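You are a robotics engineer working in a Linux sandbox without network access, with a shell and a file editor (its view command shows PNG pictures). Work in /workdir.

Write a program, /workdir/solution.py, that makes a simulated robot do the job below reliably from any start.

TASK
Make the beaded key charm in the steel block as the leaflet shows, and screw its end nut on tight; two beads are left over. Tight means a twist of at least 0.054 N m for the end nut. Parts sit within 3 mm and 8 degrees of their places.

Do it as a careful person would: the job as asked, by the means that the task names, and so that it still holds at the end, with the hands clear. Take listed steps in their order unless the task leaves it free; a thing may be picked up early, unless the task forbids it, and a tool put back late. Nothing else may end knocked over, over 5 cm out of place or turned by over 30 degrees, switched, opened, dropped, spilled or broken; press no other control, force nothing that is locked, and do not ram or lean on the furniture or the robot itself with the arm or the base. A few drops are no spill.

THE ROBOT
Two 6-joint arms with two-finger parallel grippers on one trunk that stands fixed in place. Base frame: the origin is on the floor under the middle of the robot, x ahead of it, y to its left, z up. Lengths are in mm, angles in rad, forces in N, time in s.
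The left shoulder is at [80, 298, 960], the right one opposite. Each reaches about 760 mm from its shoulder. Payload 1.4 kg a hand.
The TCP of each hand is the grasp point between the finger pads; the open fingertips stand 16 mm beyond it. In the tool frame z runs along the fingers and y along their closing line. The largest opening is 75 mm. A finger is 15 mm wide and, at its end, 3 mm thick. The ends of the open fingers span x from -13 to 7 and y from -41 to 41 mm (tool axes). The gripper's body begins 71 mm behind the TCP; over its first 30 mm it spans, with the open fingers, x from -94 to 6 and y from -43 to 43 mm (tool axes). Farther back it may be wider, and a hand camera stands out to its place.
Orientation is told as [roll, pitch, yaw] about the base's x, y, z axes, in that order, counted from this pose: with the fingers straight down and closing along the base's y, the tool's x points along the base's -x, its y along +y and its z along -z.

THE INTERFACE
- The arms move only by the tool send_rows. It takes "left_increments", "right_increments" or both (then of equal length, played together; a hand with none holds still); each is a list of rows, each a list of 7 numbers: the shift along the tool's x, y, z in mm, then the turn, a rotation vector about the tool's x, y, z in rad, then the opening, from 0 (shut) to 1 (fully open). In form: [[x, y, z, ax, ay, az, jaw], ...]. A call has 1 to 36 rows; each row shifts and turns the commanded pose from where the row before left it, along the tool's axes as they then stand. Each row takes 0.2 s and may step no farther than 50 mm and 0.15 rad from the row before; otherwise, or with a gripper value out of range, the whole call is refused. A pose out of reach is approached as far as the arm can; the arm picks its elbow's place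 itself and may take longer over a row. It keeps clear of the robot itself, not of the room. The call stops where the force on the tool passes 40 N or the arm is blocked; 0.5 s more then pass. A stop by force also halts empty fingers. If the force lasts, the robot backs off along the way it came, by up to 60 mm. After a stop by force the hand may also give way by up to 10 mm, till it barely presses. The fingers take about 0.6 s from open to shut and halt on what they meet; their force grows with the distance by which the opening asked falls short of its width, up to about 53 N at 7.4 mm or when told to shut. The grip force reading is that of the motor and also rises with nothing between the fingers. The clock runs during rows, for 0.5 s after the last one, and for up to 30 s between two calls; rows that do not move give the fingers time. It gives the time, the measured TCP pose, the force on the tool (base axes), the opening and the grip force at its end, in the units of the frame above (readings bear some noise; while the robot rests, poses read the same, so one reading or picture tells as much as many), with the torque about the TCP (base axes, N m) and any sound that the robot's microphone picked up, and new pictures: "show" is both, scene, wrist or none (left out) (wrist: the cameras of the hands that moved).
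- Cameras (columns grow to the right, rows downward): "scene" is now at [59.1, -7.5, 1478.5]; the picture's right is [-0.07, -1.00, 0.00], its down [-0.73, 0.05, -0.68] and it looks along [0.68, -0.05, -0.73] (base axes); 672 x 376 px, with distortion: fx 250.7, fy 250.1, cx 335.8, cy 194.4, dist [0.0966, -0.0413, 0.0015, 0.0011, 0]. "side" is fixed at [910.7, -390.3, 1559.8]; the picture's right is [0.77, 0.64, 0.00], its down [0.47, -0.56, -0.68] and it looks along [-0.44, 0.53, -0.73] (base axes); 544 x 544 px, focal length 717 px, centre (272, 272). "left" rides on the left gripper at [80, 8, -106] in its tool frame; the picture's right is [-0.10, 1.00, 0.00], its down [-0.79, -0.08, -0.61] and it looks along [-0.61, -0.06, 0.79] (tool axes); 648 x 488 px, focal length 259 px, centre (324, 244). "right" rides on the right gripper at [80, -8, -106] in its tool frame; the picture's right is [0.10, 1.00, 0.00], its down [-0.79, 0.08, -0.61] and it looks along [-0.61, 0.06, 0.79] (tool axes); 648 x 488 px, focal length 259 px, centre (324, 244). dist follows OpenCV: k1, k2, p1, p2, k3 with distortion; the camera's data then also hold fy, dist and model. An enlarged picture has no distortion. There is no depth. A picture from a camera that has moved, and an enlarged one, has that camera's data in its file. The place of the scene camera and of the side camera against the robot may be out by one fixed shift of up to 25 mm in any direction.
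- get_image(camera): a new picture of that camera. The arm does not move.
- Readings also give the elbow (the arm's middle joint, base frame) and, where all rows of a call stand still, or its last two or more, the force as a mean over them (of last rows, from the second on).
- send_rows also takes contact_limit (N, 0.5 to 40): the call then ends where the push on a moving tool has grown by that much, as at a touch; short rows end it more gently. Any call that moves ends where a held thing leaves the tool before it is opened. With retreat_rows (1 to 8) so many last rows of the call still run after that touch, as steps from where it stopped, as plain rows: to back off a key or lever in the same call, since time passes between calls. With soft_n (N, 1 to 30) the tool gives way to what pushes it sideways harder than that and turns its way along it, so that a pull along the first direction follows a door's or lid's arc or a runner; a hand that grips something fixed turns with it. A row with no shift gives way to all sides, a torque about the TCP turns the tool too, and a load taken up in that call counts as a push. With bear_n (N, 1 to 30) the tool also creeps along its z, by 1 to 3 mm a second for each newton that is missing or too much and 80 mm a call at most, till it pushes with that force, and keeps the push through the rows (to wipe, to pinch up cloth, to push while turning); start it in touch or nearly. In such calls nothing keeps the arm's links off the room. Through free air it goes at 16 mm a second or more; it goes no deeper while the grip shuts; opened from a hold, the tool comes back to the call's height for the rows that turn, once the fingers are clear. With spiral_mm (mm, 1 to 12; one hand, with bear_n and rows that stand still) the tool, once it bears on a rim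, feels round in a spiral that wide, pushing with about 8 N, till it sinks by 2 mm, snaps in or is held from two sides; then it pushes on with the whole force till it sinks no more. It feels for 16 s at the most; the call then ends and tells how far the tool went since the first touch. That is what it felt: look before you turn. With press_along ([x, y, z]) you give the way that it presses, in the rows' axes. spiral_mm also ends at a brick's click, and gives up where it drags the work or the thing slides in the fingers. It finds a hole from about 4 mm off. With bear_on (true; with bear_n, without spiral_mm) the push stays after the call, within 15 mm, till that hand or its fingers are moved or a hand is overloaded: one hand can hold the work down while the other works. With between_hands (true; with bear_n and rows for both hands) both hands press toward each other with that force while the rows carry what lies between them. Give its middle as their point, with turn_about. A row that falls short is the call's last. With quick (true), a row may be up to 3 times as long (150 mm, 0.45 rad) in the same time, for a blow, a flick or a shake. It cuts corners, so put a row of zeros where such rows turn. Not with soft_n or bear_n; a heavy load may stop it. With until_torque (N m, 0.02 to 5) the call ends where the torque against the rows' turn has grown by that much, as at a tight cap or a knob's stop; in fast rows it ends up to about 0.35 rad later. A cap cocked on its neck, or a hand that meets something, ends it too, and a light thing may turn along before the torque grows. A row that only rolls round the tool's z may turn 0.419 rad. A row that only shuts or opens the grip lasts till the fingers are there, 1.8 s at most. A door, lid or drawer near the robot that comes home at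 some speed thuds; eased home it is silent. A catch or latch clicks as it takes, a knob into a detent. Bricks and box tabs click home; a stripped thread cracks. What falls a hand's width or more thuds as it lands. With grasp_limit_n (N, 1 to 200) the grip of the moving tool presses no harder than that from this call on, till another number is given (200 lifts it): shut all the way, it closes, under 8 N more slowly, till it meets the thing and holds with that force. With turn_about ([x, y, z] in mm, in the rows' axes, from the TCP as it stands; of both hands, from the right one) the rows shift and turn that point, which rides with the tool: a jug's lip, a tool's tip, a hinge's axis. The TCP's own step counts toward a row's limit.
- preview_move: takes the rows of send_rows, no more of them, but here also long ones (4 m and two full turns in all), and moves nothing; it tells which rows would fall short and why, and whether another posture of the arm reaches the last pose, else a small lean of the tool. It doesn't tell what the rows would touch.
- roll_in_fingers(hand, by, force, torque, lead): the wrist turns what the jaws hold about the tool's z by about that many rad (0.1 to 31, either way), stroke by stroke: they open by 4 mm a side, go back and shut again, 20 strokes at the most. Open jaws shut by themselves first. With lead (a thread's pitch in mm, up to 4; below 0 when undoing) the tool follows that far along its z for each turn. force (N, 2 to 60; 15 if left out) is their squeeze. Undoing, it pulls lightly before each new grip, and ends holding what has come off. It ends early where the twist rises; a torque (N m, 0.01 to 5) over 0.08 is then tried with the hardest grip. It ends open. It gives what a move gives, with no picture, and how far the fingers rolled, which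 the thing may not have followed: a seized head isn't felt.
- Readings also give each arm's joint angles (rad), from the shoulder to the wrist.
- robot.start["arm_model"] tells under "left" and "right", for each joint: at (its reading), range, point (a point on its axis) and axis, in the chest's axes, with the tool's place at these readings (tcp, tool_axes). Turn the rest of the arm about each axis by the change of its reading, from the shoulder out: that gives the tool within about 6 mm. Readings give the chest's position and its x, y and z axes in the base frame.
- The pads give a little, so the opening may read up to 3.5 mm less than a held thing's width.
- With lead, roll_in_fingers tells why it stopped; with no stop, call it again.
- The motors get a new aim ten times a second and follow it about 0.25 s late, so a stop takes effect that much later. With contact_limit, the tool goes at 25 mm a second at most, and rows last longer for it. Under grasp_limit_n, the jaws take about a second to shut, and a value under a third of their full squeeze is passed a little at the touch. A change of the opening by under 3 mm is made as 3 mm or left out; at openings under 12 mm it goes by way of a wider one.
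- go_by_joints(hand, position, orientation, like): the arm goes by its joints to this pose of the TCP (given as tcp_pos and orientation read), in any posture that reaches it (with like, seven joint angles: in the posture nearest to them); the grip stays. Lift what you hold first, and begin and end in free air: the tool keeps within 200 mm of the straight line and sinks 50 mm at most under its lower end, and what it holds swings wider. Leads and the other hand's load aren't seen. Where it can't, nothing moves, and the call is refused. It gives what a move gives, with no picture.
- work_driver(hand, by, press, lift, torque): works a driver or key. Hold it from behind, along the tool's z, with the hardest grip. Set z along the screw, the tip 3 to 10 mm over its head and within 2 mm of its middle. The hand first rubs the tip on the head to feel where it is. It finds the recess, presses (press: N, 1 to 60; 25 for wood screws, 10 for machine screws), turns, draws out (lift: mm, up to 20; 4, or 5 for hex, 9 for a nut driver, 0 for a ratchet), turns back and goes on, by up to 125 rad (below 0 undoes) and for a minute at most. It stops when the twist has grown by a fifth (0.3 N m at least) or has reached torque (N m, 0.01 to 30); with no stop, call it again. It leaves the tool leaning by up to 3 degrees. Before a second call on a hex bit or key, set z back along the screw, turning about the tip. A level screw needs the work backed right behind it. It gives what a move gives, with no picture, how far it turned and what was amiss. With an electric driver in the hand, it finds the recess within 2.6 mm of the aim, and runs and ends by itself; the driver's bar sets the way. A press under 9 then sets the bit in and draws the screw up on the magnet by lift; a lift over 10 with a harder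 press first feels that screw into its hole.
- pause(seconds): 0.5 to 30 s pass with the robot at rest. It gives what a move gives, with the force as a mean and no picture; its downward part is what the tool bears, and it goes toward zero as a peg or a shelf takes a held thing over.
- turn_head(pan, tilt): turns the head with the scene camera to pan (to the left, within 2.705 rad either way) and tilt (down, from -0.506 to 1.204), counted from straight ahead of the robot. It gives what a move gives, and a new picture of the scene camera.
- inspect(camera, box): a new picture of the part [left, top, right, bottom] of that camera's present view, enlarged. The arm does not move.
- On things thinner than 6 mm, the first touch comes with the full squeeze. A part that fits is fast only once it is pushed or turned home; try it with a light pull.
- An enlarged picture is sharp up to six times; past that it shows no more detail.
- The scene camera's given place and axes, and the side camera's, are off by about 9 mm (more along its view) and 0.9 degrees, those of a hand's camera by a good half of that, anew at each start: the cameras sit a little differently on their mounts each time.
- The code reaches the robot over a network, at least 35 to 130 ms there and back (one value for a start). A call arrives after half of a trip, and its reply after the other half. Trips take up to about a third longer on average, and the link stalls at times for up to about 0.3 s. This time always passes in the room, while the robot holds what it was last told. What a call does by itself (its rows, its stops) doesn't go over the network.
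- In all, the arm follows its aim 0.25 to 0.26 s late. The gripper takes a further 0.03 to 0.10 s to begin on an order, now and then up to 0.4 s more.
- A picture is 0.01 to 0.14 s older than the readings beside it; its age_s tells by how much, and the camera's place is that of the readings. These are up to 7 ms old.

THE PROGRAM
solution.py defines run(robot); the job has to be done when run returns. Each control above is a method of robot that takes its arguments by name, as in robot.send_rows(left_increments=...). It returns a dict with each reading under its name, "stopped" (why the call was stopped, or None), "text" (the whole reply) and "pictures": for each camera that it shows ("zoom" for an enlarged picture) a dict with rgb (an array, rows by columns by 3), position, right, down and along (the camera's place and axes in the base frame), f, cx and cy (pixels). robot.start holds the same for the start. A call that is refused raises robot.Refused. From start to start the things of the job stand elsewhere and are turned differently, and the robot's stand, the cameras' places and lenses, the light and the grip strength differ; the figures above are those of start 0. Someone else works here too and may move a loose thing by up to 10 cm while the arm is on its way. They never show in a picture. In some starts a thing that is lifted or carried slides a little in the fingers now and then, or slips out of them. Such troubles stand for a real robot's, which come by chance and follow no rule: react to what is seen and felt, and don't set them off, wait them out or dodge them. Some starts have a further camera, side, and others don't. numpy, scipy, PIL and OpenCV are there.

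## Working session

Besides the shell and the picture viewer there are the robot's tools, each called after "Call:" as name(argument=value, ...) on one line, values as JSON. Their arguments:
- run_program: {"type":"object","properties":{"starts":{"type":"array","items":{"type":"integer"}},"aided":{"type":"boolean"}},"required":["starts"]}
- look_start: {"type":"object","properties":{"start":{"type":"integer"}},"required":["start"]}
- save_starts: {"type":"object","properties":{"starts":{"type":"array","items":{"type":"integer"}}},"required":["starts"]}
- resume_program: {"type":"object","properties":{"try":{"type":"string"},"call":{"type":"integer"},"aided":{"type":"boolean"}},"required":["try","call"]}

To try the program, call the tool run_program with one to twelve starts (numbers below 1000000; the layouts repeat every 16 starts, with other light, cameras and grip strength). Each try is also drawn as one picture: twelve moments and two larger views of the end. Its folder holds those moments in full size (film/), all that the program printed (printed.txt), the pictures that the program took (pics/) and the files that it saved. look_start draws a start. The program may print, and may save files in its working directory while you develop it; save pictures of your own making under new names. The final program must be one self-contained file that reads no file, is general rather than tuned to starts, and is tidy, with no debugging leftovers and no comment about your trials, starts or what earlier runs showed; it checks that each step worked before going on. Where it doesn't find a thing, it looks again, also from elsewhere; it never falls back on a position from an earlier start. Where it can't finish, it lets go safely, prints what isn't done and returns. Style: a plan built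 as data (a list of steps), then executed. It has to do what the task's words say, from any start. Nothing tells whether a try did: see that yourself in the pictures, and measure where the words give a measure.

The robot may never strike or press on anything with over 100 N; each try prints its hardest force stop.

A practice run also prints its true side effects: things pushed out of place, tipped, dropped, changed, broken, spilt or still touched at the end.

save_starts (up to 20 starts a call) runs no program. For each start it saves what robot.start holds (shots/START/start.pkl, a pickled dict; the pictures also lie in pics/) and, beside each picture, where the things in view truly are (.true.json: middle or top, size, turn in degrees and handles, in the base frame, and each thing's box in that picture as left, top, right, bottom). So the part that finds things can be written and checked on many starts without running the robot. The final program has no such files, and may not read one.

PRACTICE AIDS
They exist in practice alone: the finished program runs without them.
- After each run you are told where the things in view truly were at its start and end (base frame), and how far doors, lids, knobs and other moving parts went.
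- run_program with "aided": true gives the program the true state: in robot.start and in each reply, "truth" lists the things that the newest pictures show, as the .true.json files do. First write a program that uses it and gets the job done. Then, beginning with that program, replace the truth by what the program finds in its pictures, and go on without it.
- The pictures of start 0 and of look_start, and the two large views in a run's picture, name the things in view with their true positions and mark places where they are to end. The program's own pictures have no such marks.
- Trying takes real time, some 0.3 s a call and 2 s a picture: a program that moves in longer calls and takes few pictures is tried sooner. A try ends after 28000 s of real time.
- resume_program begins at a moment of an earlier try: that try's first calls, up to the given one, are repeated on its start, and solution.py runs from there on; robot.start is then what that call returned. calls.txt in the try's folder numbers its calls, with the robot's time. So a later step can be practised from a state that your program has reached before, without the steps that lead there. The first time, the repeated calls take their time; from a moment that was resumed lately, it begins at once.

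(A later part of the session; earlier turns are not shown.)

```bash
cd /workdir && cat src/70_arm.py
```

```text
# ---------------------------------------------------------------------------------- moving an arm

MOST_ROWS = 36
ROW_SHIFT, ROW_TURN = 38.0, 0.13
JOINT_LAG = np.array([2.0, 5.8, 3.3, 4.0, 4.4, 3.3]) / 1000


def read_pose(reply, side):
    roll, pitch, yaw = reply[side + '_orientation']
    return Pose(reply[side + '_tcp_pos'], about(2, yaw) @ about(1, pitch) @ about(0, roll) @ DOWNWARD)


def zoom_box(lens, uv, least):
    """The box of a camera's picture, of the same shape as the whole, that takes in these pixels."""
    size = np.array(lens['rgb'].shape[1::-1], float)
    share = np.clip(((uv.max(0) - uv.min(0)) / size).max(), least / size[0], 1)
    corner = np.clip((uv.max(0) + uv.min(0) - share * size) / 2, 0, (1 - share) * size)
    return [int(v) for v in np.r_[corner, corner + share * size]]


def around(point, radius):
    return point + radius * np.r_[EYE, -EYE]


class Arm:
    """One arm with its hand and camera. Poses are true ones, unless they are called read or sent."""

    def __init__(self, robot, side, room):
        self.robot, self.side, self.room = robot, side, room
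        self.other = self.held = None
        self.failures = []
        picture = robot.start['pictures'][side]
        self.lens = picture
        self.calibration = Calibration(side, read_pose(robot.start, side).inverse() @ camera_pose(picture))
        self.grey = None
        self.jaw = robot.start[side + '_opening']
        self.note(robot.start)
        self.anchor()

    def note(self, reply):
        self.read = read_pose(reply, self.side)
        self.q = joints_for(self.side, self.read)
        self.opening, self.squeeze = reply[self.side + '_opening'], reply[self.side + '_finger_force']
        self.moment = np.array(reply[self.side + '_moment'])

    def anchor(self):
        """Takes the arm to be commanded to where it is."""
        self.sent, self.target = self.read, self.tool

    @property
    def tool(self):
        return self.calibration.tool(self.q)

    @property
    def camera(self):
        return self.calibration.camera(self.q)

    @property
    def load(self):
        return self.tool @ self.held.pose

    def grips(self, kind):
        return self.squeeze > 2.5 and self.opening > 0.25 * kind.thinnest

    def check_grip(self):
        """Fingers that have lost their squeeze close on the part again if it is still between them."""
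        if self.held and not self.grips(self.held.kind):
            self.note(self.robot.pause(seconds=1.5))
            if not self.grips(self.held.kind):
                name, self.held = self.held.kind.name, None
                raise Trouble(f'the {name} has slipped from the fingers')

    def command(self, path, pace=1.0, still=1, **options):
        """Runs through a list of joint angles, leading each joint by as much as friction holds it back."""
        rows = []
        for before, q in zip([self.q, *path], path):
            start, end = self.sent, tool_at(self.side, q + JOINT_LAG * np.clip((q - before) / 0.003, -1, 1))
            count = int(max(norm(end.p - start.p) / ROW_SHIFT, norm(turn_of(start.R.T @ end.R)) / ROW_TURN) / pace) + 1
            for k in range(1, count + 1):
                pose = start.toward(end, k / count)
                step, self.sent = self.sent.inverse() @ pose, pose
                rows.append([*step.p, *turn_of(step.R)])
            self.target = self.calibration.tool(q)
        rows = [[*map(float, row), float(np.clip(self.jaw / FULL_OPENING, 0, 1))] for row in rows + [[0] * 6] * still]
        for first in range(0, len(rows), MOST_ROWS):
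            try:
                reply = self.robot.send_rows(**{self.side + '_increments': rows[first:first + MOST_ROWS]}, **options)
            except self.robot.Refused:
                self.anchor()
                raise
            self.note(reply)
            stopped = reply['stopped'] or 'out of reach' in reply['text'] and 'it fell short'
            if stopped:
                self.anchor()
            self.check_grip()
            if reply['stopped'] and 'until_torque' in options:
                break
            if stopped:
                raise Trouble(f'the {self.side} arm did not get there: {stopped}')
        return reply

    def reach(self, pose):
        """The joint angles for a pose that the arm is to go to."""
        q = self.calibration.joints(pose)
        if joint_room(q, -1.04) < -0.02:
            raise Trouble(f'the {self.side} arm cannot reach there')
        return q

    def move(self, *poses, **options):
        """Moves straight from pose to pose."""
        path = [self.reach(pose) for pose in poses]
        if self.distance_to_other(np.array(path), self.opening, self.held).min() < 12:
            self.other.park()
        return self.command(path, **options)

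    def shift(self, by, **options):
        """Moves straight by so much, or as far that way as the arm can."""
        poses = self.target.moved(np.linspace(1, 0.1, 19)[:, None] * by)
        poses = poses[joint_room(self.calibration.joints(poses), -1.0) > 0]
        if len(poses):
            self.move(poses[0], **options)

    def steer(self, way=np.zeros(3)):
        """Makes up, in the coming commands, for a share of the tool's present lag, except along the way."""
        lag = self.target.p - self.tool.p
        self.sent = Pose(self.sent.p - 0.3 * (lag - way * dot(lag, way)),
                         turn(0.3 * turn_of(self.tool.R @ self.target.R.T)) @ self.sent.R)

    def settle(self, goal, within):
        """Moves straight to a pose in free air, and again if the tool comes to rest too far from it."""
        for _ in range(4):
            self.move(goal, still=0)
            self.steer()
            if norm(goal.p - self.tool.p) < within and norm(turn_of(goal.R @ self.tool.R.T)) < 0.015:
                break

    def creep(self, goal, way, step, guided=0.0, press=6.5):
        """Goes along the way to the goal in short steps, steered by the readings but for the last guided mm.

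        Gives the distance that is left, if something holds the tool back by press mm.
        """
        for _ in range(40):
            left, lag = dot(goal.p - self.tool.p, way), dot(self.target.p - self.tool.p, way)
            if left < 0.8 or lag > press:
                break
            self.move(goal.moved(way * (lag - left + min(step, left))), still=0)
            if dot(goal.p - self.tool.p, way) > guided:
                self.steer(way)
        return left

    def ease(self, way):
        """Stops pressing along the way."""
        lag = dot(self.target.p - self.tool.p, way)
        if lag > 3:
            self.move(self.target.moved(-lag * way), still=0)

    def circle(self, radius, twist):
        """Rubs the held part round its place in two circles, turning it to and fro by twist degrees."""
        middle, angles = self.target, np.linspace(0, 4 * np.pi, 17)
        turned = middle.turned(about(2, rad(twist) * np.sin(1.5 * angles)), self.load.p)
        self.move(*turned.moved(radius * about(2, angles)[..., 0]), middle)

    def open(self, opening):
        self.held, self.jaw = None, min(opening, FULL_OPENING)
        self.command([], still=2)

    def release(self):
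        """Opens the fingers and draws them back."""
        self.open(self.opening + 16)
        self.shift(10 * UP - 45 * self.target.z)

    def close(self, force):
        self.jaw = 0.0
        self.command([], still=2, grasp_limit_n=force)

    # ------------------------------------------------------------------ keeping clear

    def balls(self, q, opening, held=None):
        """The forearm, the hand and what it holds as balls, at these joint angles: centres and radii."""
        local = hand_balls(round(opening))
        local = local if held is None else np.concatenate([local, held.balls()])
        (_, elbow, wrist, flange), _ = arm_chain(self.side, q + self.calibration.offsets)
        links = np.stack([elbow + share * (wrist - elbow) for share in (0, 0.25, 0.5, 0.75, 1)] + [flange], -2)
        return (np.concatenate([self.calibration.tool(q).place(local[:, :3]), links], -2),
                np.r_[local[:, 3], np.full(6, LINK_RADIUS)])

    def clearance(self, q, prisms, opening, held=None):
        centres, radii = self.balls(q, opening, held)
        return (gaps(centres, prisms) - radii).min(-1)

    def distance_to_other(self, q, opening, held=None):
        centres, radii = self.balls(q, opening, held)
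        theirs, their_radii = self.other.balls(self.other.q, self.other.opening, self.other.held)
        apart = cdist(centres.reshape(-1, 3), theirs) - their_radii
        return (apart.min(1).reshape(centres.shape[:-1]) - radii).min(-1)

    def back_off(self):
        """Frees a hand that is close to something: what it holds is lifted, clear of the rod; else the fingers draw back."""
        room = self.room
        clearance = self.clearance(self.q, room.ground() + room.obstacles(), self.opening, self.held)
        if self.held and not self.held.caught and clearance < 12 + self.held.kind.slack:
            to_tip = room.seat.at(ROD * UP) - self.load.p
            threaded = max(to_tip[2], 0) if room.stack and norm(to_tip[:2]) < 15 else 0
            self.shift(UP * (25 + threaded + self.held.kind.slack), pace=0.4)
        elif clearance < 12:
            self.release()

    def leg(self, start, end):
        """Joint angles from start to end, about a row apart."""
        a, b = tool_at(self.side, start), tool_at(self.side, end)
        size = max(np.abs(end - start).max() / 0.11, norm(b.p - a.p) / 30, norm(turn_of(a.R.T @ b.R)) / 0.11)
        return start + np.linspace(0, 1, int(size) + 2)[1:, None] * (end - start)

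    def route(self, end):
        """A path of joint angles to end that keeps clear of everything: straight, or by way of raised poses."""
        prisms, opening = self.room.ground() + self.room.obstacles(), max(self.opening, self.jaw)
        berth = 12 if self.other.held else 45

        def room_at(q):
            return np.minimum(self.clearance(q, prisms, opening, self.held), self.distance_to_other(q, opening, self.held) - berth)

        def detours(q):
            tool = self.calibration.tool(q)
            up, back = grid((35, 70, 120, 180), (0, 60, 130))
            outward = unit((tool.p - arm_base(self.side)) * [1, 1, 0])
            raised = self.calibration.joints(tool.moved(up[:, None] * UP - back[:, None] * outward))
            return [q] + list(raised[joint_room(raised) > 0.03])

        ends = [(tool_at(self.side, q).p, room_at(q)) for q in (self.q, end)]
        if ends[1][1] < 0:
            return None

        @lru_cache(None)
        def clear(start, stop):
            path = self.leg(np.array(start), np.array(stop))
            path = np.concatenate([path, (path + np.r_[[start], path[:-1]]) / 2])
            tips = tool_at(self.side, path).p
            needed = np.minimum(16, np.min([room - 1.5 + 0.15 * np.maximum(norm(tips - p) - 35, 0) for p, room in ends], 0))
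            return bool((room_at(path) >= needed).all())

        ready = self.calibration.joints(Pose([290, 300 * SIDES[self.side], 1010], hand(0.0, 0.4)))
        routes = [[self.q, a, *via, b, end] for a in detours(self.q) for b in detours(end) for via in ([], [ready])]
        for stops in sorted(routes, key=lambda stops: np.abs(np.diff(stops, axis=0)).max(1).sum()):
            legs = [(a, b) for a, b in zip(stops, stops[1:]) if a is not b]
            if all(clear(tuple(a), tuple(b)) for a, b in legs):
                return np.concatenate([self.leg(a, b) for a, b in legs])
        return None

    def travel(self, goal, jaw=None, **options):
        """Takes the tool to a pose through free air; the other arm makes way if it has to."""
        end = self.reach(goal)
        self.jaw = self.jaw if jaw is None else jaw
        path = self.route(end)
        if path is None and not self.other.held and not self.other.parked:
            self.other.park()
            path = self.route(end)
        if path is None:
            raise Trouble(f'the {self.side} arm finds no free way')
        reply = self.command(path, **options)
        self.steer()
        return reply

    @property
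    def parking(self):
        """Out of the head camera's way; a hand that holds something stays over the table."""
        room, sign = self.room, SIDES[self.side]
        x, z = (room.block.p[0] - 110, 880 + self.held.kind.slack) if self.held else (235, 1000)
        y = min(440, sign * room.block.p[1] + CLEAR_WIDTH - 110) if room.landmarks else 350
        return Pose([x, sign * y, z], DOWNWARD)

    @property
    def parked(self):
        return norm(self.tool.p - self.parking.p) < 40

    def park(self):
        if not self.parked:
            path = self.route(self.calibration.joints(self.parking))
            if path is None:
                raise Trouble(f'the {self.side} arm finds no free way back')
            self.command(path)

    # ------------------------------------------------------------------ looking

    def faces(self, point):
        """Whether a point is near, and in the part of the picture beyond the fingertips."""
        u, v, depth = self.camera.local(point)
        return 0 < depth < 330 and abs(u / depth) < 0.7 and -0.8 < v / depth < -0.15

    def sees_colour(self, kind, seen):
        """Whether the last view, one of this hand, shows the colour of that kind of part."""
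        colour = colour_at(seen.views[-1], seen.poses.p[-1], self.grey)
        return kind is BAR or colour_misfit(kind, colour) < min(3, *(colour_misfit(k, colour) for k in CHARM + LEFT_OVER)) + 2

    def photo(self, points):
        """An enlarged picture of these points, without the hand's own fingers."""
        uv = View.of(self.lens, self.camera).project(points)
        picture = self.robot.inspect(camera=self.side, box=zoom_box(self.lens, uv, 108))['pictures']['zoom']
        fingers = [self.tool.place(solid) for side in (1, -1) for solid in finger_solids(self.opening, side)]
        return View.of(picture, self.camera).without(fingers, 0.5)


class Head:
    """The head and its camera; error is how that camera truly sits against its given pose."""

    def __init__(self, robot):
        self.robot, self.error = robot, np.zeros(6)
        self.lens = self.aimed = None

    def aim(self, pan, tilt):
        if self.aimed != (pan, tilt):
            self.aimed, self.lens = (pan, tilt), self.robot.turn_head(pan=pan, tilt=tilt)['pictures']['scene']

    @property
    def given(self):
        return camera_pose(self.lens)

    def photo(self, point, width):
        """An enlarged picture round a point; width is that of the view over its distance."""
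        lens, pose = self.lens, self.given.nudged(self.error)
        flat = pose.local(point)[:2] / pose.local(point)[2]
        flat = flat * np.polyval([lens['dist'][1], lens['dist'][0], 1], dot(flat, flat))
        part = zoom_box(lens, lens['f'] * flat[None] + [lens['cx'], lens['cy']], width * lens['f'])
        return View.of(self.robot.inspect(camera='scene', box=part)['pictures']['zoom'], pose)
```

```bash
cd /workdir && cat src/80_plan.py src/95_run.py
```

```text
# ---------------------------------------------------------------------------------- choosing grips and poses

# Where between the fingers the middle of a part lies best (tool axes), and by how much the tool may stay higher.
HOLD = np.array([0, 0, 10.0])
RAISES = np.array([0, 1.5, 3, 4.5, 5.5, 6.5])
FLIP = Pose(np.zeros(3), about(0, np.pi))
HOVER = 17.0
RELAY_COST = 3.5
# How far a part is pushed when it has to be, and the least x to which it may be pushed.
SHOVE, NEAREST = 40.0, 320.0
FIRST_TURN = rad(70)


def reach_cost(arm, tool):
    """What speaks against a pose of the tool: joints near their limits, a low camera, and earlier trouble in such a pose."""
    room = joint_room(arm.calibration.joints(tool))
    again = sum(np.exp(-(norm(tool.p - failed.p) / 90) ** 2 - ((tool.R - failed.R) ** 2).sum((-1, -2)) / 0.3)
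                for failed in arm.failures)
    cost = excess(-room, -0.3, 0.17) + excess(-camera_height(tool), -38, 10) + np.minimum(again, 1)
    return np.where(room > 0.07, cost, np.inf)


def camera_height(tool):
    return tool.at(HAND[-1, :3])[..., 2] - TABLE


def excess(value, free, scale):
    return (np.maximum(value - free, 0) / scale) ** 2


def lean_of(tool):
    return np.degrees(np.arctan2(-tool.R[..., 2, 0], -tool.R[..., 2, 2]))


def low_end(kind):
    """How far under its origin a part ends."""
    return -kind.points[:, 2].min()


def hold_cost(point):
    """What speaks against holding a thing by this point, which is in the tool's axes: being near the pad's edge."""
    x, z = point[..., 0], point[..., 2]
    margin = np.minimum(np.minimum(17 - z, 7.3 - x), 0.75 * (x + 7.5) + 0.66 * (17 - z))
    return np.where(margin > 1.5, excess(-margin, -7, 4.2), np.inf)


def closing_lines(part):
    """The ways to close on a part: tool axes, the point between the fingers, the width there and a cost."""
    kind, pose = part.kind, part.pose
    level = swing(UP, unit(pose.z + [1e-6, 0, 0])) @ about(2, heading(pose.z))
    across = level @ hand(*grid(rad(np.arange(0, 360, 10)), rad(np.arange(-180, 180, 7.5))))
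    if kind is BAR:
        return [(across, pose.at(z * UP), kind.width, cost) for z, cost in ((48, 0), (70, 1), (25, 2), (95, 2))]
    flip, spin = grid(rad([90, -90]), rad(np.arange(0, 360, 15)))
    return [(across, pose.p, 2 * norm(kind.points[:, :2]).max(), 0), (level @ about(2, spin) @ about(0, flip), pose.p, kind.height, 1)]


def hand_clearance(tools, opening, prisms):
    balls = hand_balls(round(opening))
    return (gaps(tools.place(balls[:, :3]), prisms) - balls[:, 3]).min(-1)


def grips(arm, part, direct_only=False):
    """The ways in which an arm can take a part.

    Gives the tool's poses, the openings, the costs, and the costs with the part taken straight to its place.
    """
    ground, obstacles = arm.room.ground(2.5) + [box(arm.room.block, *BLOCK_SIZE)], arm.room.obstacles(part)
    wider_ground = arm.room.ground(8)
    found = []
    for axes, centre, width, cost in closing_lines(part):
        axes = axes[(axes[:, 2, 2] < -0.35) & (np.abs(axes[:, 2, 1]) < 0.45)]
        tools = Pose(centre - rotate(axes, HOLD), axes)
        tools = tools[np.isfinite(reach_cost(arm, tools))]
        axes = tools.R[np.isfinite(delivery_cost(arm, part, tools))] if direct_only else tools.R
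        tools = Pose(centre - rotate(axes[:, None], HOLD) + RAISES[:, None] * UP, axes[:, None])
        cost = (cost + hold_cost(tools.inverse().at(centre)) + (axes[:, None, 2, 1] / 0.2) ** 2
                + reach_cost(arm, tools) + reach_cost(arm, tools.moved(60 * UP)))
        cost[hand_clearance(tools, width, ground) < 0.5] = np.inf
        best = np.arange(len(axes)), cost.argmin(1)
        tools, cost = tools[best][np.isfinite(cost[best])], cost[best][np.isfinite(cost[best])]
        cost += 0.8 * (hand_clearance(tools, width + 6, wider_ground) < 0)
        for gap, narrow in ((6.5, 0), (3.5, 1.2)):
            room = np.minimum(*(hand_clearance(tools, opening, obstacles) for opening in (width, width + 2 * gap)))
            fits = (room > 0.5) & (hand_clearance(tools, width + 2 * gap, ground) > 0.2)
            found.append((tools.p[fits], tools.R[fits], np.full(fits.sum(), width + 2 * gap),
                          (cost + narrow + excess(-room, -6, 4))[fits]))
    places, axes, openings, costs = map(np.concatenate, zip(*found))
    return Pose(places, axes), openings, costs, costs + delivery_cost(arm, part, Pose(places, axes))


def deliveries(arm, kind, holds):
    """For parts that lie so in the tool: the tool's poses over the place where they go, and their costs."""
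    spins = about(2, rad([0, 180] if kind is BAR else np.arange(0, 360, 10)))
    places = arm.room.seat @ Pose((HOVER + kind.slack + low_end(kind) + ROD * (kind is not BAR)) * UP, spins)
    if not kind.one_way:
        places = Pose(places.p[0], np.concatenate([places.R, places.R @ FLIP.R]))
    tools = places[None] @ holds.inverse()[:, None]
    cost = np.full(tools.p.shape[:-1], np.inf)
    likely = (np.abs(tools.R[..., 2, 1]) < 0.3) & (lean_of(tools) > -35) & (lean_of(tools) < 105)
    over, under = tools[likely], tools[likely].moved(-(36 + kind.slack) * UP)
    cost[likely] = (reach_cost(arm, over) + reach_cost(arm, under) + excess(np.abs(lean_of(over) - 40), 10, 20)
                    + 0.8 * ((heading(-over.R[..., 0] + over.z) / rad(40) + 1.6 * SIDES[arm.side]) ** 2)
                    + np.where(camera_height(under) < 40, np.inf, 0))
    if kind is NUT:
        cost[likely] += reach_cost(arm, under.turned(about(2, -FIRST_TURN), arm.room.seat.p))
    return tools, cost


def delivery_cost(arm, part, tools):
    return deliveries(arm, part.kind, tools.inverse() @ part.pose)[1].min(1, initial=np.inf)


def free_spots(arm):
    """A few places on bare, even ground where the arm can put a part down."""
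    room = arm.room
    x, y = grid(np.arange(-135, 61, 15), np.arange(-330, 331, 15))
    points = room.block.p + np.stack([x, y, 0 * x], 1)
    distance = norm((points - arm_base(arm.side))[:, :2])
    even = np.abs(gaps(points * [1, 1, 0], room.ground()[1:])) > 26
    space = np.minimum(gaps(points, room.obstacles()), 75)
    merit, spots = np.where(even & (space > 35), space - 0.4 * np.abs(distance - 350), -np.inf), []
    while len(spots) < 4 and np.isfinite(merit.max()):
        spots.append(points[merit.argmax()])
        merit[norm(points - spots[-1]) < 65] = -np.inf
    return [np.r_[spot[:2], room.level(spot)] for spot in spots]


def laid(room, kind, spot, axes):
    """The pose of a part with these axes whose middle lies on a spot."""
    return room.resting(kind, Pose(spot, axes) @ Pose(-kind.middle))


@lru_cache(maxsize=2000)
def prospect(arm, kind, spot, yaw, spin, tilt):
    """What it will cost to take a part to its place from a spot where it lies turned like this."""
    return grips(arm, Part(kind, laid(arm.room, kind, spot, lying(yaw, spin, tilt))), direct_only=True)[3].min(initial=12.0)


def set_down(arm, kind, holds):
    """The best way to put a part down that lies in the tool in one of these ways, to take it afresh.

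    Gives the cost for each of the holds, and the tool's pose.
    """
    room, obstacles = arm.room, arm.room.obstacles()
    best, chosen = np.full(len(holds), np.inf), [None] * len(holds)
    turned = hand(*grid(rad(np.arange(0, 360, 15)), rad(np.arange(-30, 46, 15)))) @ holds.R[:, None]
    tilt = degrees_between(turned[..., 2], UP)
    rest = np.round(tilt / 90) * 90
    which, how = np.nonzero((np.abs(tilt - rest) < 17) & ((rest == 90) | (kind is not BAR)))
    tilt, rest, turned = tilt[which, how], rest[which, how], turned[which, how]
    yaw = np.round(np.degrees(heading(turned[..., 2])) / 15) * 15 % (360 if kind.one_way else 180) * (rest == 90)
    spin = np.round(np.degrees(np.arctan2(turned[:, 2, 1], -turned[:, 2, 0])) / 15) * 15 % 180 * (kind is BAR)
    balls = hand_balls(round(kind.width + 12))
    for spot in free_spots(arm):
        poses = laid(room, kind, spot, turned)
        tools = poses.moved(UP) @ holds[which].inverse()
        drop = np.maximum(spot[2] + 1 - (tools.place(balls[:, :3])[..., 2] - balls[:, 3]).min(-1), 0)
        tools = tools.moved(drop[:, None] * UP)
        cost = reach_cost(arm, tools) + reach_cost(arm, tools.moved(50 * UP)) + (drop / 3) ** 2 + ((tilt - rest) / 17) ** 2
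        cost[gaps(poses.place(kind.balls[:, :3]), obstacles).min(-1) < 18] = np.inf
        for k in np.argsort(cost)[:(cost < 8).sum()]:
            if cost[k] < best[which[k]]:
                cost[k] += prospect(arm, kind, tuple(spot), yaw[k], spin[k], rest[k] if kind.one_way else rest[k] % 180)
            if cost[k] < best[which[k]] and arm.clearance(arm.calibration.joints(tools[k]), obstacles, kind.width + 12) > 6:
                best[which[k]], chosen[which[k]] = cost[k], tools[k]
    return best, chosen


@dataclass
class Grip:
    arm: Arm
    part: Part
    tool: Pose
    opening: float
    cost: float

    @property
    def way(self):
        """The direction of approach: as nearly downward as the fingers can slide past the part."""
        closing = self.tool.R[:, 1]
        return unit(closing * closing[2] - UP)

    def before(self, distance):
        return self.tool.moved(-distance * self.way)


def best_grip(arms, parts, like=None):
    """The best grip on one of these parts, with a preference for one like an earlier choice; None if there is none."""
    options = []
    found = [(arm, part, *grips(arm, part)) for arm in arms for part in parts]
    best_direct = min(direct.min(initial=np.inf) for *_, direct in found)
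    for arm, part, tools, openings, costs, totals in found:
        if best_direct > RELAY_COST + 1 and len(tools):
            some = np.argsort(costs + 0.3 * np.cos(np.arange(len(costs))))[:120]
            onward = set_down(arm, part.kind, tools[some].inverse() @ part.pose)[0]
            totals[some] = np.minimum(totals[some], costs[some] + RELAY_COST + onward)
        if like is not None and len(tools):
            totals = totals + np.minimum(2 * norm(turn_of(tools.R @ like.tool.R.T)), 1)
        totals = totals + norm(part.pose.p - arm_base(arm.side)) / 300
        options += [Grip(arm, part, tools[k], openings[k], totals[k]) for k in np.argsort(totals)[:1]]
    return min((grip for grip in options if np.isfinite(grip.cost)), key=lambda grip: grip.cost, default=None)


def best_shove(arms, part):
    """How to push a part into the open with shut fingers: the arm, the tool's pose beside the part, and the push."""
    room, balls, options = arms[0].room, part.balls(), []
    others, ground = room.obstacles(part), room.ground()
    axes = hand(*grid(rad(np.arange(-150, 151, 15)), rad(np.arange(0, 61, 15)), rad([-25, 0, 25])))
    level = room.level(part.middle)
    radius = 3 if part.kind is BAR else part.prisms()[0][5]
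    for way in about(2, rad(np.arange(0, 360, 22.5)))[..., 0]:
        track = balls[:, :3] + np.linspace(0, SHOVE, 9)[:, None, None] * way
        space = (gaps(track, others) - balls[:, 3]).min(1)
        uphill = room.level(track[:, len(balls) // 2] + radius * way).max() > level
        if space.min() < min(space[0], 0) - 2 or uphill or way[0] < 0 and track[..., 0].min() < NEAREST:
            continue
        tip = np.r_[(part.middle - (radius + 12) * way)[:2], max(level + 5, part.middle[2] - 2)]
        tools, push = Pose(tip - 16 * axes[..., 2], axes), (12 + SHOVE) * way
        clear = np.min([hand_clearance(tools.moved(share * push), 2, others + ground + part.prisms() * (share == 0))
                        for share in (0, 0.25, 0.5, 0.75, 1)], 0)
        for arm in arms:
            cost = (reach_cost(arm, tools.moved(50 * UP)) + reach_cost(arm, tools.moved(push)) + way[0] - min(space[-1], 30) / 10
                    + np.where(clear > 1, 0, np.inf) + abs(dot(way, part.pose.z)) * 3 * (part.kind is BAR))
            options.append((cost.min(), arm, tools[cost.argmin()], push))
    cost, *shove = min(options, key=lambda option: option[0], default=[np.inf])
    if not np.isfinite(cost):
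        raise Trouble(f'no hand can get at the {part.kind.name}')
    return shove


def viewpoint(arm, point, beside, angle, slope, near, distances=(200, 240, 290, 350)):
    """A pose from which the arm's camera has a free view of a point.

    It looks down by about slope degrees, and about angle degrees off the line of sight beside; near are joint angles.
    """
    yaw, lean, distance = grid(rad(np.arange(-150, 151, 10)), rad(np.arange(-15, 76, 7.5)), distances)
    axes = hand(yaw, lean)
    sight = rotate(axes, about(1, rad(-21))[:, 2])
    tools = Pose(point - distance[:, None] * sight - rotate(axes, arm.calibration.eye.p), axes)
    q = arm.calibration.joints(tools)
    cost = (reach_cost(arm, tools) + ((degrees_between(sight, beside) - angle) / 11) ** 2 + ((distance - 200) / 90) ** 2
            + ((90 - degrees_between(sight, -UP) - slope) / 15) ** 2 + np.nan_to_num(np.abs(q - near).max(1)))
    prisms = arm.room.ground() + arm.room.obstacles()
    order = np.argsort(cost)[:min(np.isfinite(cost).sum(), 400)]
    for k in order:
        line = point - np.arange(45, distance[k], 12)[:, None] * sight[k]
        theirs, radii = arm.other.balls(arm.other.q, arm.other.opening)
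        if (arm.clearance(q[k], prisms, arm.jaw) > 22 and gaps(line, prisms).min() > 11
                and (not arm.other.held or arm.distance_to_other(q[k], arm.jaw) > 35 and (cdist(line, theirs) - radii).min() > 13)):
            return tools[k]
    raise Trouble(f'the {arm.side} hand finds no free view')


def stations(arm, count=6):
    """Joint angles of very different poses, high over the table, from which the camera shows the block and a board."""
    sign, block = SIDES[arm.side], arm.room.block.p
    board = max((pose.p for _, pose in arm.room.landmarks[1:]), key=lambda p: sign * p[1])
    x, y, z, yaw, lean, roll = grid(np.arange(240, 481, 40), sign * np.arange(-40, 321, 60), (945, 1010),
                                    rad(np.arange(-120, 121, 20)), rad(np.arange(0, 61, 15)), rad([-15, 0, 15]))
    tools = Pose(np.stack([x, y, z], 1), hand(yaw, lean, roll))
    q, cameras = arm.calibration.joints(tools), tools @ arm.calibration.eye
    usable = (joint_room(q) > 0.15) & (x < block[0] + 20)
    for point, margin in ((block, 0.17), (board, 0.13)):
        local = cameras.inverse().at(point)
        u, v = (local[:, :2] / local[:, 2:]).T
        usable &= (local[:, 2] > 0) & (np.abs(u) < 1) & (np.abs(v + 0.55) < 0.39 - margin) & (norm(local) < 430)
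        usable &= unit(point - cameras.p)[:, 2] < -0.5
    usable[usable] = arm.clearance(q[usable], arm.room.obstacles(), FULL_OPENING) > 25
    q, weight = q[usable], np.array([1.5, 1.5, 1.5, 1, 1, 0.6])
    if len(q) < count:
        raise Trouble(f'the {arm.side} hand cannot be brought to see the block')
    chosen, tour = [q[norm((q - q.mean(0)) * weight).argmax()]], [arm.q]
    while len(chosen) < count:
        chosen.append(q[cdist(q * weight, np.array(chosen) * weight).min(1).argmax()])
    while chosen:
        tour.append(chosen.pop(np.abs(np.array(chosen) - tour[-1]).max(1).argmin()))
    return tour[1:]


def stroke(arm, nut):
    """The tool's pose at the start of the longest clockwise stroke that the arm can make on the nut, and its angle."""
    step, prisms, options = rad(5), arm.room.ground() + arm.room.obstacles(), []
    for lean in (42, 35, 50, 25):
        axes = hand(np.arange(np.pi, -np.pi, -step), rad(lean))
        tools = Pose(nut - rotate(axes, [0, 0, 10.5]), axes)
        q = arm.calibration.joints(tools)
        usable = (joint_room(q) > 0.17) & (joint_room(arm.calibration.joints(tools.moved(-40 * tools.z))) > 0.05)
        usable[usable] = arm.clearance(q[usable], prisms, 40) > 9
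        ends = np.flatnonzero(np.diff(np.r_[0, usable, 0])).reshape(-1, 2)
        for first, last in ends:
            spare = max(last - first - 25, 0)
            options.append((tools[first + spare // 2], (last - first - 1 - spare) * step, abs(lean - 42) / 60))
    if not options:
        return None, 0.0
    return max(options, key=lambda option: option[1] - option[2])[:2]


# ---------------------------------------------------------------------------------- the plan

@dataclass
class Step:
    """Something to do, and the part that has to be seen in its place afterwards, if any."""
    name: str
    action: object
    arguments: tuple = ()
    places: Kind = None


PLAN = [
    Step('measure the robot against the block and the boards', Job.calibrate),
    Step('find the parts', Job.survey),
    Step('stand the bar in the block', Job.seat_bar, places=BAR),
    *[Step(f'thread the {bead.name}', Job.thread, (bead,), bead) for bead in BEADS],
    Step('start the end nut', Job.start_nut, places=NUT),
    Step('screw the end nut tight', Job.tighten),
    Step('take the hands away', Job.park),
]
GIVE_UP = [Step('let go', Job.let_go)]
ATTEMPTS = 12


def carry_out(job, step):
    """Does a step, unless an earlier attempt is seen to have worked after all, and checks it."""
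    if not (step.places and job.in_place(step.places)):
        step.action(job, *step.arguments)
        if step.places and not job.in_place(step.places):
            raise Trouble(f'the {step.places.name} is not seen in its place')


def execute(job, plan):
    """Goes through a plan, trying each step afresh after trouble. Gives the steps that are not done."""
    done, troubled, failed = 0, False, [0] * len(plan)
    while done < len(plan) and failed[done] < ATTEMPTS:
        try:
            if troubled:
                job.regroup()
            carry_out(job, plan[done])
            done, troubled = done + 1, False
        except (Trouble, job.robot.Refused) as trouble:
            print(f'{plan[done].name}: {trouble}')
            failed[done] += 1
            done, troubled = done - isinstance(trouble, Setback), True
    return plan[done:]


def run(robot):
    job = Job(robot)
    left = execute(job, PLAN)
    if left:
        execute(job, GIVE_UP)
        print('Not done:', '; '.join(step.name for step in left))
    else:
        print('The charm is made and its nut is tight.')
```

```bash
cd /workdir && sed -n 1,270p src/90_job.py
```

```text
# ---------------------------------------------------------------------------------- the job

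TABLE_MIDDLE = np.array([540.0, 20.0, TABLE])
NEAR_TILES = [(x, y, 0) for x in (75, -100) for y in (270, 0, -270)]
FAR_TILES = [(x, y, 0) for x, side in ((75, 530), (-100, 530), (220, 300), (-235, 135), (-235, 400)) for y in (side, -side)]
BEAD_GRIP, NUT_GRIP, BAR_GRIP = 14.0, 22.0, 45.0
TIGHT = 0.13
# How far from where it is expected a held part or its place is sought.
NEAR, FAR = 6.5, 12.0


class Job:
    def __init__(self, robot):
        self.robot, self.room, self.head = robot, Room(), Head(robot)
        self.arms = [Arm(robot, side, self.room) for side in SIDES]
        self.arms[0].other, self.arms[1].other = self.arms[::-1]
        self.first_overview, self.ruled_out, self.offered = None, [], False

    @property
    def holder(self):
        return next((arm for arm in self.arms if arm.held), None)

    def park(self):
        for arm in sorted(self.arms, key=lambda arm: -SIDES[arm.side] * arm.tool.p[1]):
            arm.park()

    # ------------------------------------------------------------------ finding things

    def overview(self):
        """A head picture of the table with the block and the boards in it."""
        for pan, tilt, width in ((0.0, 1.0, 1.25), (0.15, 0.9, 1.7), (-0.15, 1.1, 1.7)):
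            self.head.aim(pan, tilt)
            view = self.head.photo(TABLE_MIDDLE + [30, 0, 0], width)
            found = find_landmarks(view, TABLE_MIDDLE, self.room.block.p if self.room.landmarks else None)
            if found:
                return view, found
        raise Trouble('the block and the boards are not to be seen')

    def tiles(self, offsets):
        return [self.head.photo(self.room.block.p + offset, 0.42) for offset in offsets]

    def calibrate(self):
        """Measures the head camera and both arms against the block and the boards."""
        room, head = self.room, self.head
        self.park()
        overview, found = self.overview()
        from_head = [Sighting(None, None, head.given, [edges for *_, edges in found])]
        room.landmarks, head.error, *_ = adjust(from_head, [landmark[:2] for landmark in found], {})
        from_head += [Sighting(None, None, head.given, fit_landmarks(view, room.landmarks, (5, 3, 2))[0])
                      for view in self.tiles(NEAR_TILES)]
        room.landmarks, head.error, *_ = adjust(from_head, room.landmarks, {})
        overview.pose = head.given.nudged(head.error)
        room.leaflet = find_leaflet(overview, room.block)

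        shots = []
        for arm in self.arms:
            for q in stations(arm):
                reply = arm.travel(arm.calibration.tool(q), FULL_OPENING, show='wrist')
                shots.append((arm.side, arm.q, reply['pictures'][arm.side]))
            arm.park()
        fitted = {arm.side: Calibration(arm.side, find_eye([p for side, _, p in shots if side == arm.side], arm.calibration.eye))
                  for arm in self.arms}
        for matcher in (register, lambda view, landmarks: fit_landmarks(view, landmarks, (4, 2.5, 1.5))):
            from_hands = [Sighting(side, q, None, matcher(beyond_fingers(p, fitted[side].camera(q)), room.landmarks)[0])
                          for side, q, p in shots]
            room.landmarks, head.error, fitted, agreement = adjust(from_hands + from_head, room.landmarks, fitted)
        for arm in self.arms:
            own = [(q, p, share) for (side, q, p), share in zip(shots, agreement) if side == arm.side]
            if sum(share > 4 for *_, share in own) < len(own) - 1:
                raise Trouble(f'the pictures of the {arm.side} hand do not agree')
            arm.calibration = fitted[arm.side]
            arm.grey = room.grey([beyond_fingers(p, arm.calibration.camera(q)) for q, p, _ in own])
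        overview.pose = head.given.nudged(head.error)
        self.first_overview = overview

    def survey(self, thorough=False):
        """Finds all parts that are not yet in place. A thorough survey also looks farther out, and with both hands."""
        room = self.room
        self.park()
        overview, found = self.overview()
        room.update_landmarks([landmark[:2] for landmark in found])
        room.leaflet = find_leaflet(overview, room.block)
        grey = room.grey([overview])
        looks = [(view, grey) for view in self.tiles(NEAR_TILES + FAR_TILES * thorough)]
        for arm in self.arms * thorough:
            point = room.block.p + [30, 50 * SIDES[arm.side], 0]
            arm.travel(viewpoint(arm, point, hand(-SIDES[arm.side] * rad(60), rad(35))[:, 2], 0, 55, arm.q, (310, 350)))
            looks.append((arm.photo(around(point, 100)), arm.grey))
            arm.park()
        spots = distinct([spot for view, grey in looks for spot in round_spots(view.without(room.backdrop(), 2), grey, room)
                          if gaps(spot.place, room.bounds()) > 45])
        kinds = CHARM[len(room.stack) + bool(self.holder):] + LEFT_OVER
        room.parts = self.find_bar(overview, [view for view, _ in looks]) if BAR in kinds else []
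        taken = [ball[:3] for part in room.parts for ball in part.balls()] + ([room.stand.p] if room.stand is not None else [])
        spots = [s for s in spots if all(norm(np.cross(p - s.place, unit(s.place - s.view.pose.p))) > 9 for p in taken)]
        kinds = [kind for kind in kinds if kind is not BAR]
        room.parts += [Part(kind, room.grounded(kind, seen, 30))
                       for kind, seen in zip(kinds, identify(spots, kinds, self.ruled_out)) if seen]
        room.strays = [s.place for s in spots
                       if s.roundness > 0.25 and all(norm(s.place - part.pose.p) > 16 for part in room.parts)]

    def find_bar(self, overview, tiles):
        """The bar, standing or else lying, as a list of one part or of none."""
        room = self.room
        pose = find_standing_bar(tiles, [board for _, board in room.landmarks[1:]])
        if pose is not None:
            room.stand = pose
            return [Part(BAR, pose)]
        pose = find_fallen_bar(overview, self.first_overview, room.block.p)
        if pose is None:
            return []
        view = self.head.photo(pose.at(48 * UP), 0.3)
        guesses = [Pose(pose.at(48 * UP), lying(*grid(np.degrees(heading(pose.z)) + end + np.arange(-2, 3), (0, 45, 90, 135))))
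                   @ Pose(-48 * UP) for end in (0, 180)]
        seen = max((observe([view], BAR.shape, some, 15, 0.03, 1) for some in guesses), key=lambda seen: seen.score)
        pose = seen.poses[0]
        collar, tip = room.on_ground(view, view.project(pose.place(np.outer([0, ROD], UP))), np.array([8, 2]))
        return [Part(BAR, Pose(collar, swing(pose.z, unit(tip - collar)) @ pose.R))] * bool(seen.quality[0] > 0.2)

    def locate(self, kind):
        """The parts of a kind that lie about. None may be missing once one has been offered to the rod."""
        needed = CHARM[len(self.room.stack):].count(kind) if self.offered else 1
        for last in (False, True):
            parts = [part for part in self.room.parts if part.kind is kind]
            if len(parts) >= needed:
                return parts
            if not last:
                self.survey(thorough=True)
        self.ruled_out.clear()
        raise Trouble(f'the {kind.name} is not to be found')

    def examine(self, arm, part, views):
        """Takes a close look at a part, to go with the views so far, and corrects its pose. Gives how it is seen."""
        kind, pose, reach = part.kind, part.pose, 7 if views or part.studied else 14
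        shape, turns = kind.shape, pose.R[None] if part.studied else kind.turns
        if part.standing:
            shape, turns = STANDING_BAR, swing(pose.z, directions(2, 6)) @ pose.R
        elif kind is BAR:
            turns = (pose.R @ swing(UP, directions(2.5, 10))[:, None] @ about(2, rad([0, 45, 90, 135]))).reshape(-1, 3, 3)
        points = pose.place(kind.points)
        views = views + [arm.photo(np.concatenate([points + shift for shift in around(0, reach + 4)]))]
        seen = observe(views, shape, Pose(pose.p, turns), reach, 0.04 if kind is BAR else 0.12)
        if seen.quality.mean() < 0.24 or seen.quality.min() < 0.12 or not arm.sees_colour(kind, seen):
            self.ruled_out.append((kind, pose.p))
            raise Trouble(f'the {kind.name} is not where it was seen')
        part.pose = self.room.grounded(kind, seen, 4)
        return seen

    def study(self, part):
        """Looks for the hole of a rounded part, from up to three sides; it is not where it would have been seen."""
        kind, views, turns = part.kind, [], part.kind.turns
        arm = min(self.arms, key=lambda arm: norm(part.pose.p - arm_base(arm.side)))
        part.studied = False
        for angle in heading(part.pose.p - arm_base(arm.side)) + rad([0, 100, -100]):
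            arm.travel(viewpoint(arm, part.pose.p, hand(angle, rad(48))[:, 2], 0, 42, arm.q))
            seen = self.examine(arm, part, views)
            views, axes = seen.views, find_hole(kind, seen.views[-1], seen.poses.p[-1])
            if axes is not None:
                turns = axes[None]
                break
            facing = dot(turns[..., 2], seen.sights[-1])
            turns = turns[(facing if kind.one_way else np.abs(facing)) < 0.55]
        if not len(turns):
            raise Trouble(f'the {kind.name} shows no hole')
        part.pose = self.room.grounded(kind, observe(views, kind.shape, Pose(part.pose.p, turns), 7), 4)
        part.studied = True

    # ------------------------------------------------------------------ taking parts

    def shove(self, part):
        """Pushes a part into the open with shut fingers."""
        arm, tool, push = best_shove(self.arms, part)
        arm.open(2)
        arm.travel(tool.moved(35 * UP))
        arm.settle(tool.moved(20 * UP), 1.8)
        if arm.creep(tool, -UP, 6) < 3:
            arm.move(tool.moved(push), pace=0.1)
        arm.shift(40 * UP)

    def choose_grip(self, arms, parts, like=None):
        """The best grip for these arms. A part that neither hand can close on is pushed away, to be found afresh."""
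        grip = best_grip(arms, parts, like)
        if grip is None:
            if best_grip(self.arms, parts) is None:
                self.shove(parts[0])
            raise Trouble(f'the {parts[0].kind.name} could not be taken as it lay')
        return grip

    def pick_up(self, kind):
        parts = self.locate(kind)
        if kind.rounded:
            self.study(parts[0])
        grip = self.choose_grip(self.arms, parts)
        arm, part, hover = grip.arm, grip.part, grip.before(65)
        arm.jaw = grip.opening
        sight = unit(part.middle - (hover @ arm.calibration.eye).p)
        arm.travel(viewpoint(arm, part.middle, sight, 32, 50, arm.calibration.joints(hover)))
        seen = self.examine(arm, part, [])
        grip = self.choose_grip([arm], [part], grip)
        for _ in range(3):
            arm.travel(grip.before(65), grip.opening)
            seen = self.examine(arm, part, seen.views[-1:])
            grip = self.choose_grip([arm], [part], grip)
            if norm(turn_of(grip.tool.R @ arm.tool.R.T)) < 0.5:
                break
        arm.travel(grip.before(26), grip.opening)
        arm.settle(grip.before(16), 1.8)
        arrived = arm.creep(grip.tool, grip.way, 6) < 3
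        if arrived:
            arm.ease(grip.way)
            arm.close(BAR_GRIP if kind is BAR else BEAD_GRIP)
        if not arrived or not arm.grips(kind) or not 4 < grip.opening - arm.opening < 21:
            arm.open(grip.opening)
            arm.move(grip.before(45))
            raise Trouble(f'the fingers missed the {kind.name}')
        self.room.parts.remove(part)
        self.offered = False
        hold = arm.tool.inverse() @ part.pose
        arm.held = Part(kind, hold.moved(-arm.tool.local(part.middle) * EYE[1]), taken_at=arm.tool)
        arm.move(grip.before(20), grip.before(45))
        if kind.slack:
            arm.shift(kind.slack * UP)

    def put_down(self, arm, tool):
        part = arm.held
        arm.travel(tool.moved(22 * UP))
        arm.creep(tool, -UP, 7)
        pose = self.room.resting(part.kind, arm.load)
        arm.open(arm.opening + 13)
        self.room.parts.append(Part(part.kind, pose))
        arm.move(tool.moved(50 * UP))

    def take(self, kind):
        """Gets a part into a hand so that it can be put in its place; it may have to be laid down and taken anew."""
        prospect.cache_clear()
        for _ in range(4):
            if not self.holder:
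                self.pick_up(kind)
            arm = self.holder
            direct = deliveries(arm, kind, arm.held.pose[None])[1].min() + 100 * (arm.held.mishaps > 1)
            if direct < RELAY_COST + 1:
                return arm
            (onward,), (tool,) = set_down(arm, kind, arm.held.pose[None])
            if direct < RELAY_COST + onward + 1:
                return arm
            if tool is None:
                break
            self.put_down(arm, tool)
        raise Trouble(f'the {kind.name} cannot be brought upright')

    # ------------------------------------------------------------------ putting parts in place

    def find_slide(self, arm):
        """Sees how far the held bar has slid in the fingers, and takes note of that."""
        load = arm.load
        slide, spin = grid(np.arange(-21, BAR.slack + 2, 3), rad(np.arange(0, 180, 22.5)))
        guesses = load @ Pose(-slide[:, None] * UP, about(2, spin))
        view = arm.photo(np.concatenate([around(guesses.p[end], 25) for end in (0, -1)]))
        seen = observe([view], BAR_FOOT, guesses, 4, 0.08, 3)
        if seen.quality[0] < 0.3:
            raise Trouble('the bar is not made out in the fingers')
        slide = dot(load.p - seen.poses.p[0], load.z)
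        arm.held.pose = arm.held.pose @ Pose(-slide * UP)
        return slide

    def find_held(self, arm, views, reach):
        """Corrects how the part lies in the fingers. Gives how both hands' views show it, and by how much elsewhere."""
        kind, load = arm.held.kind, arm.load.moved(-arm.held.middle[1] * arm.tool.R[:, 1])
```

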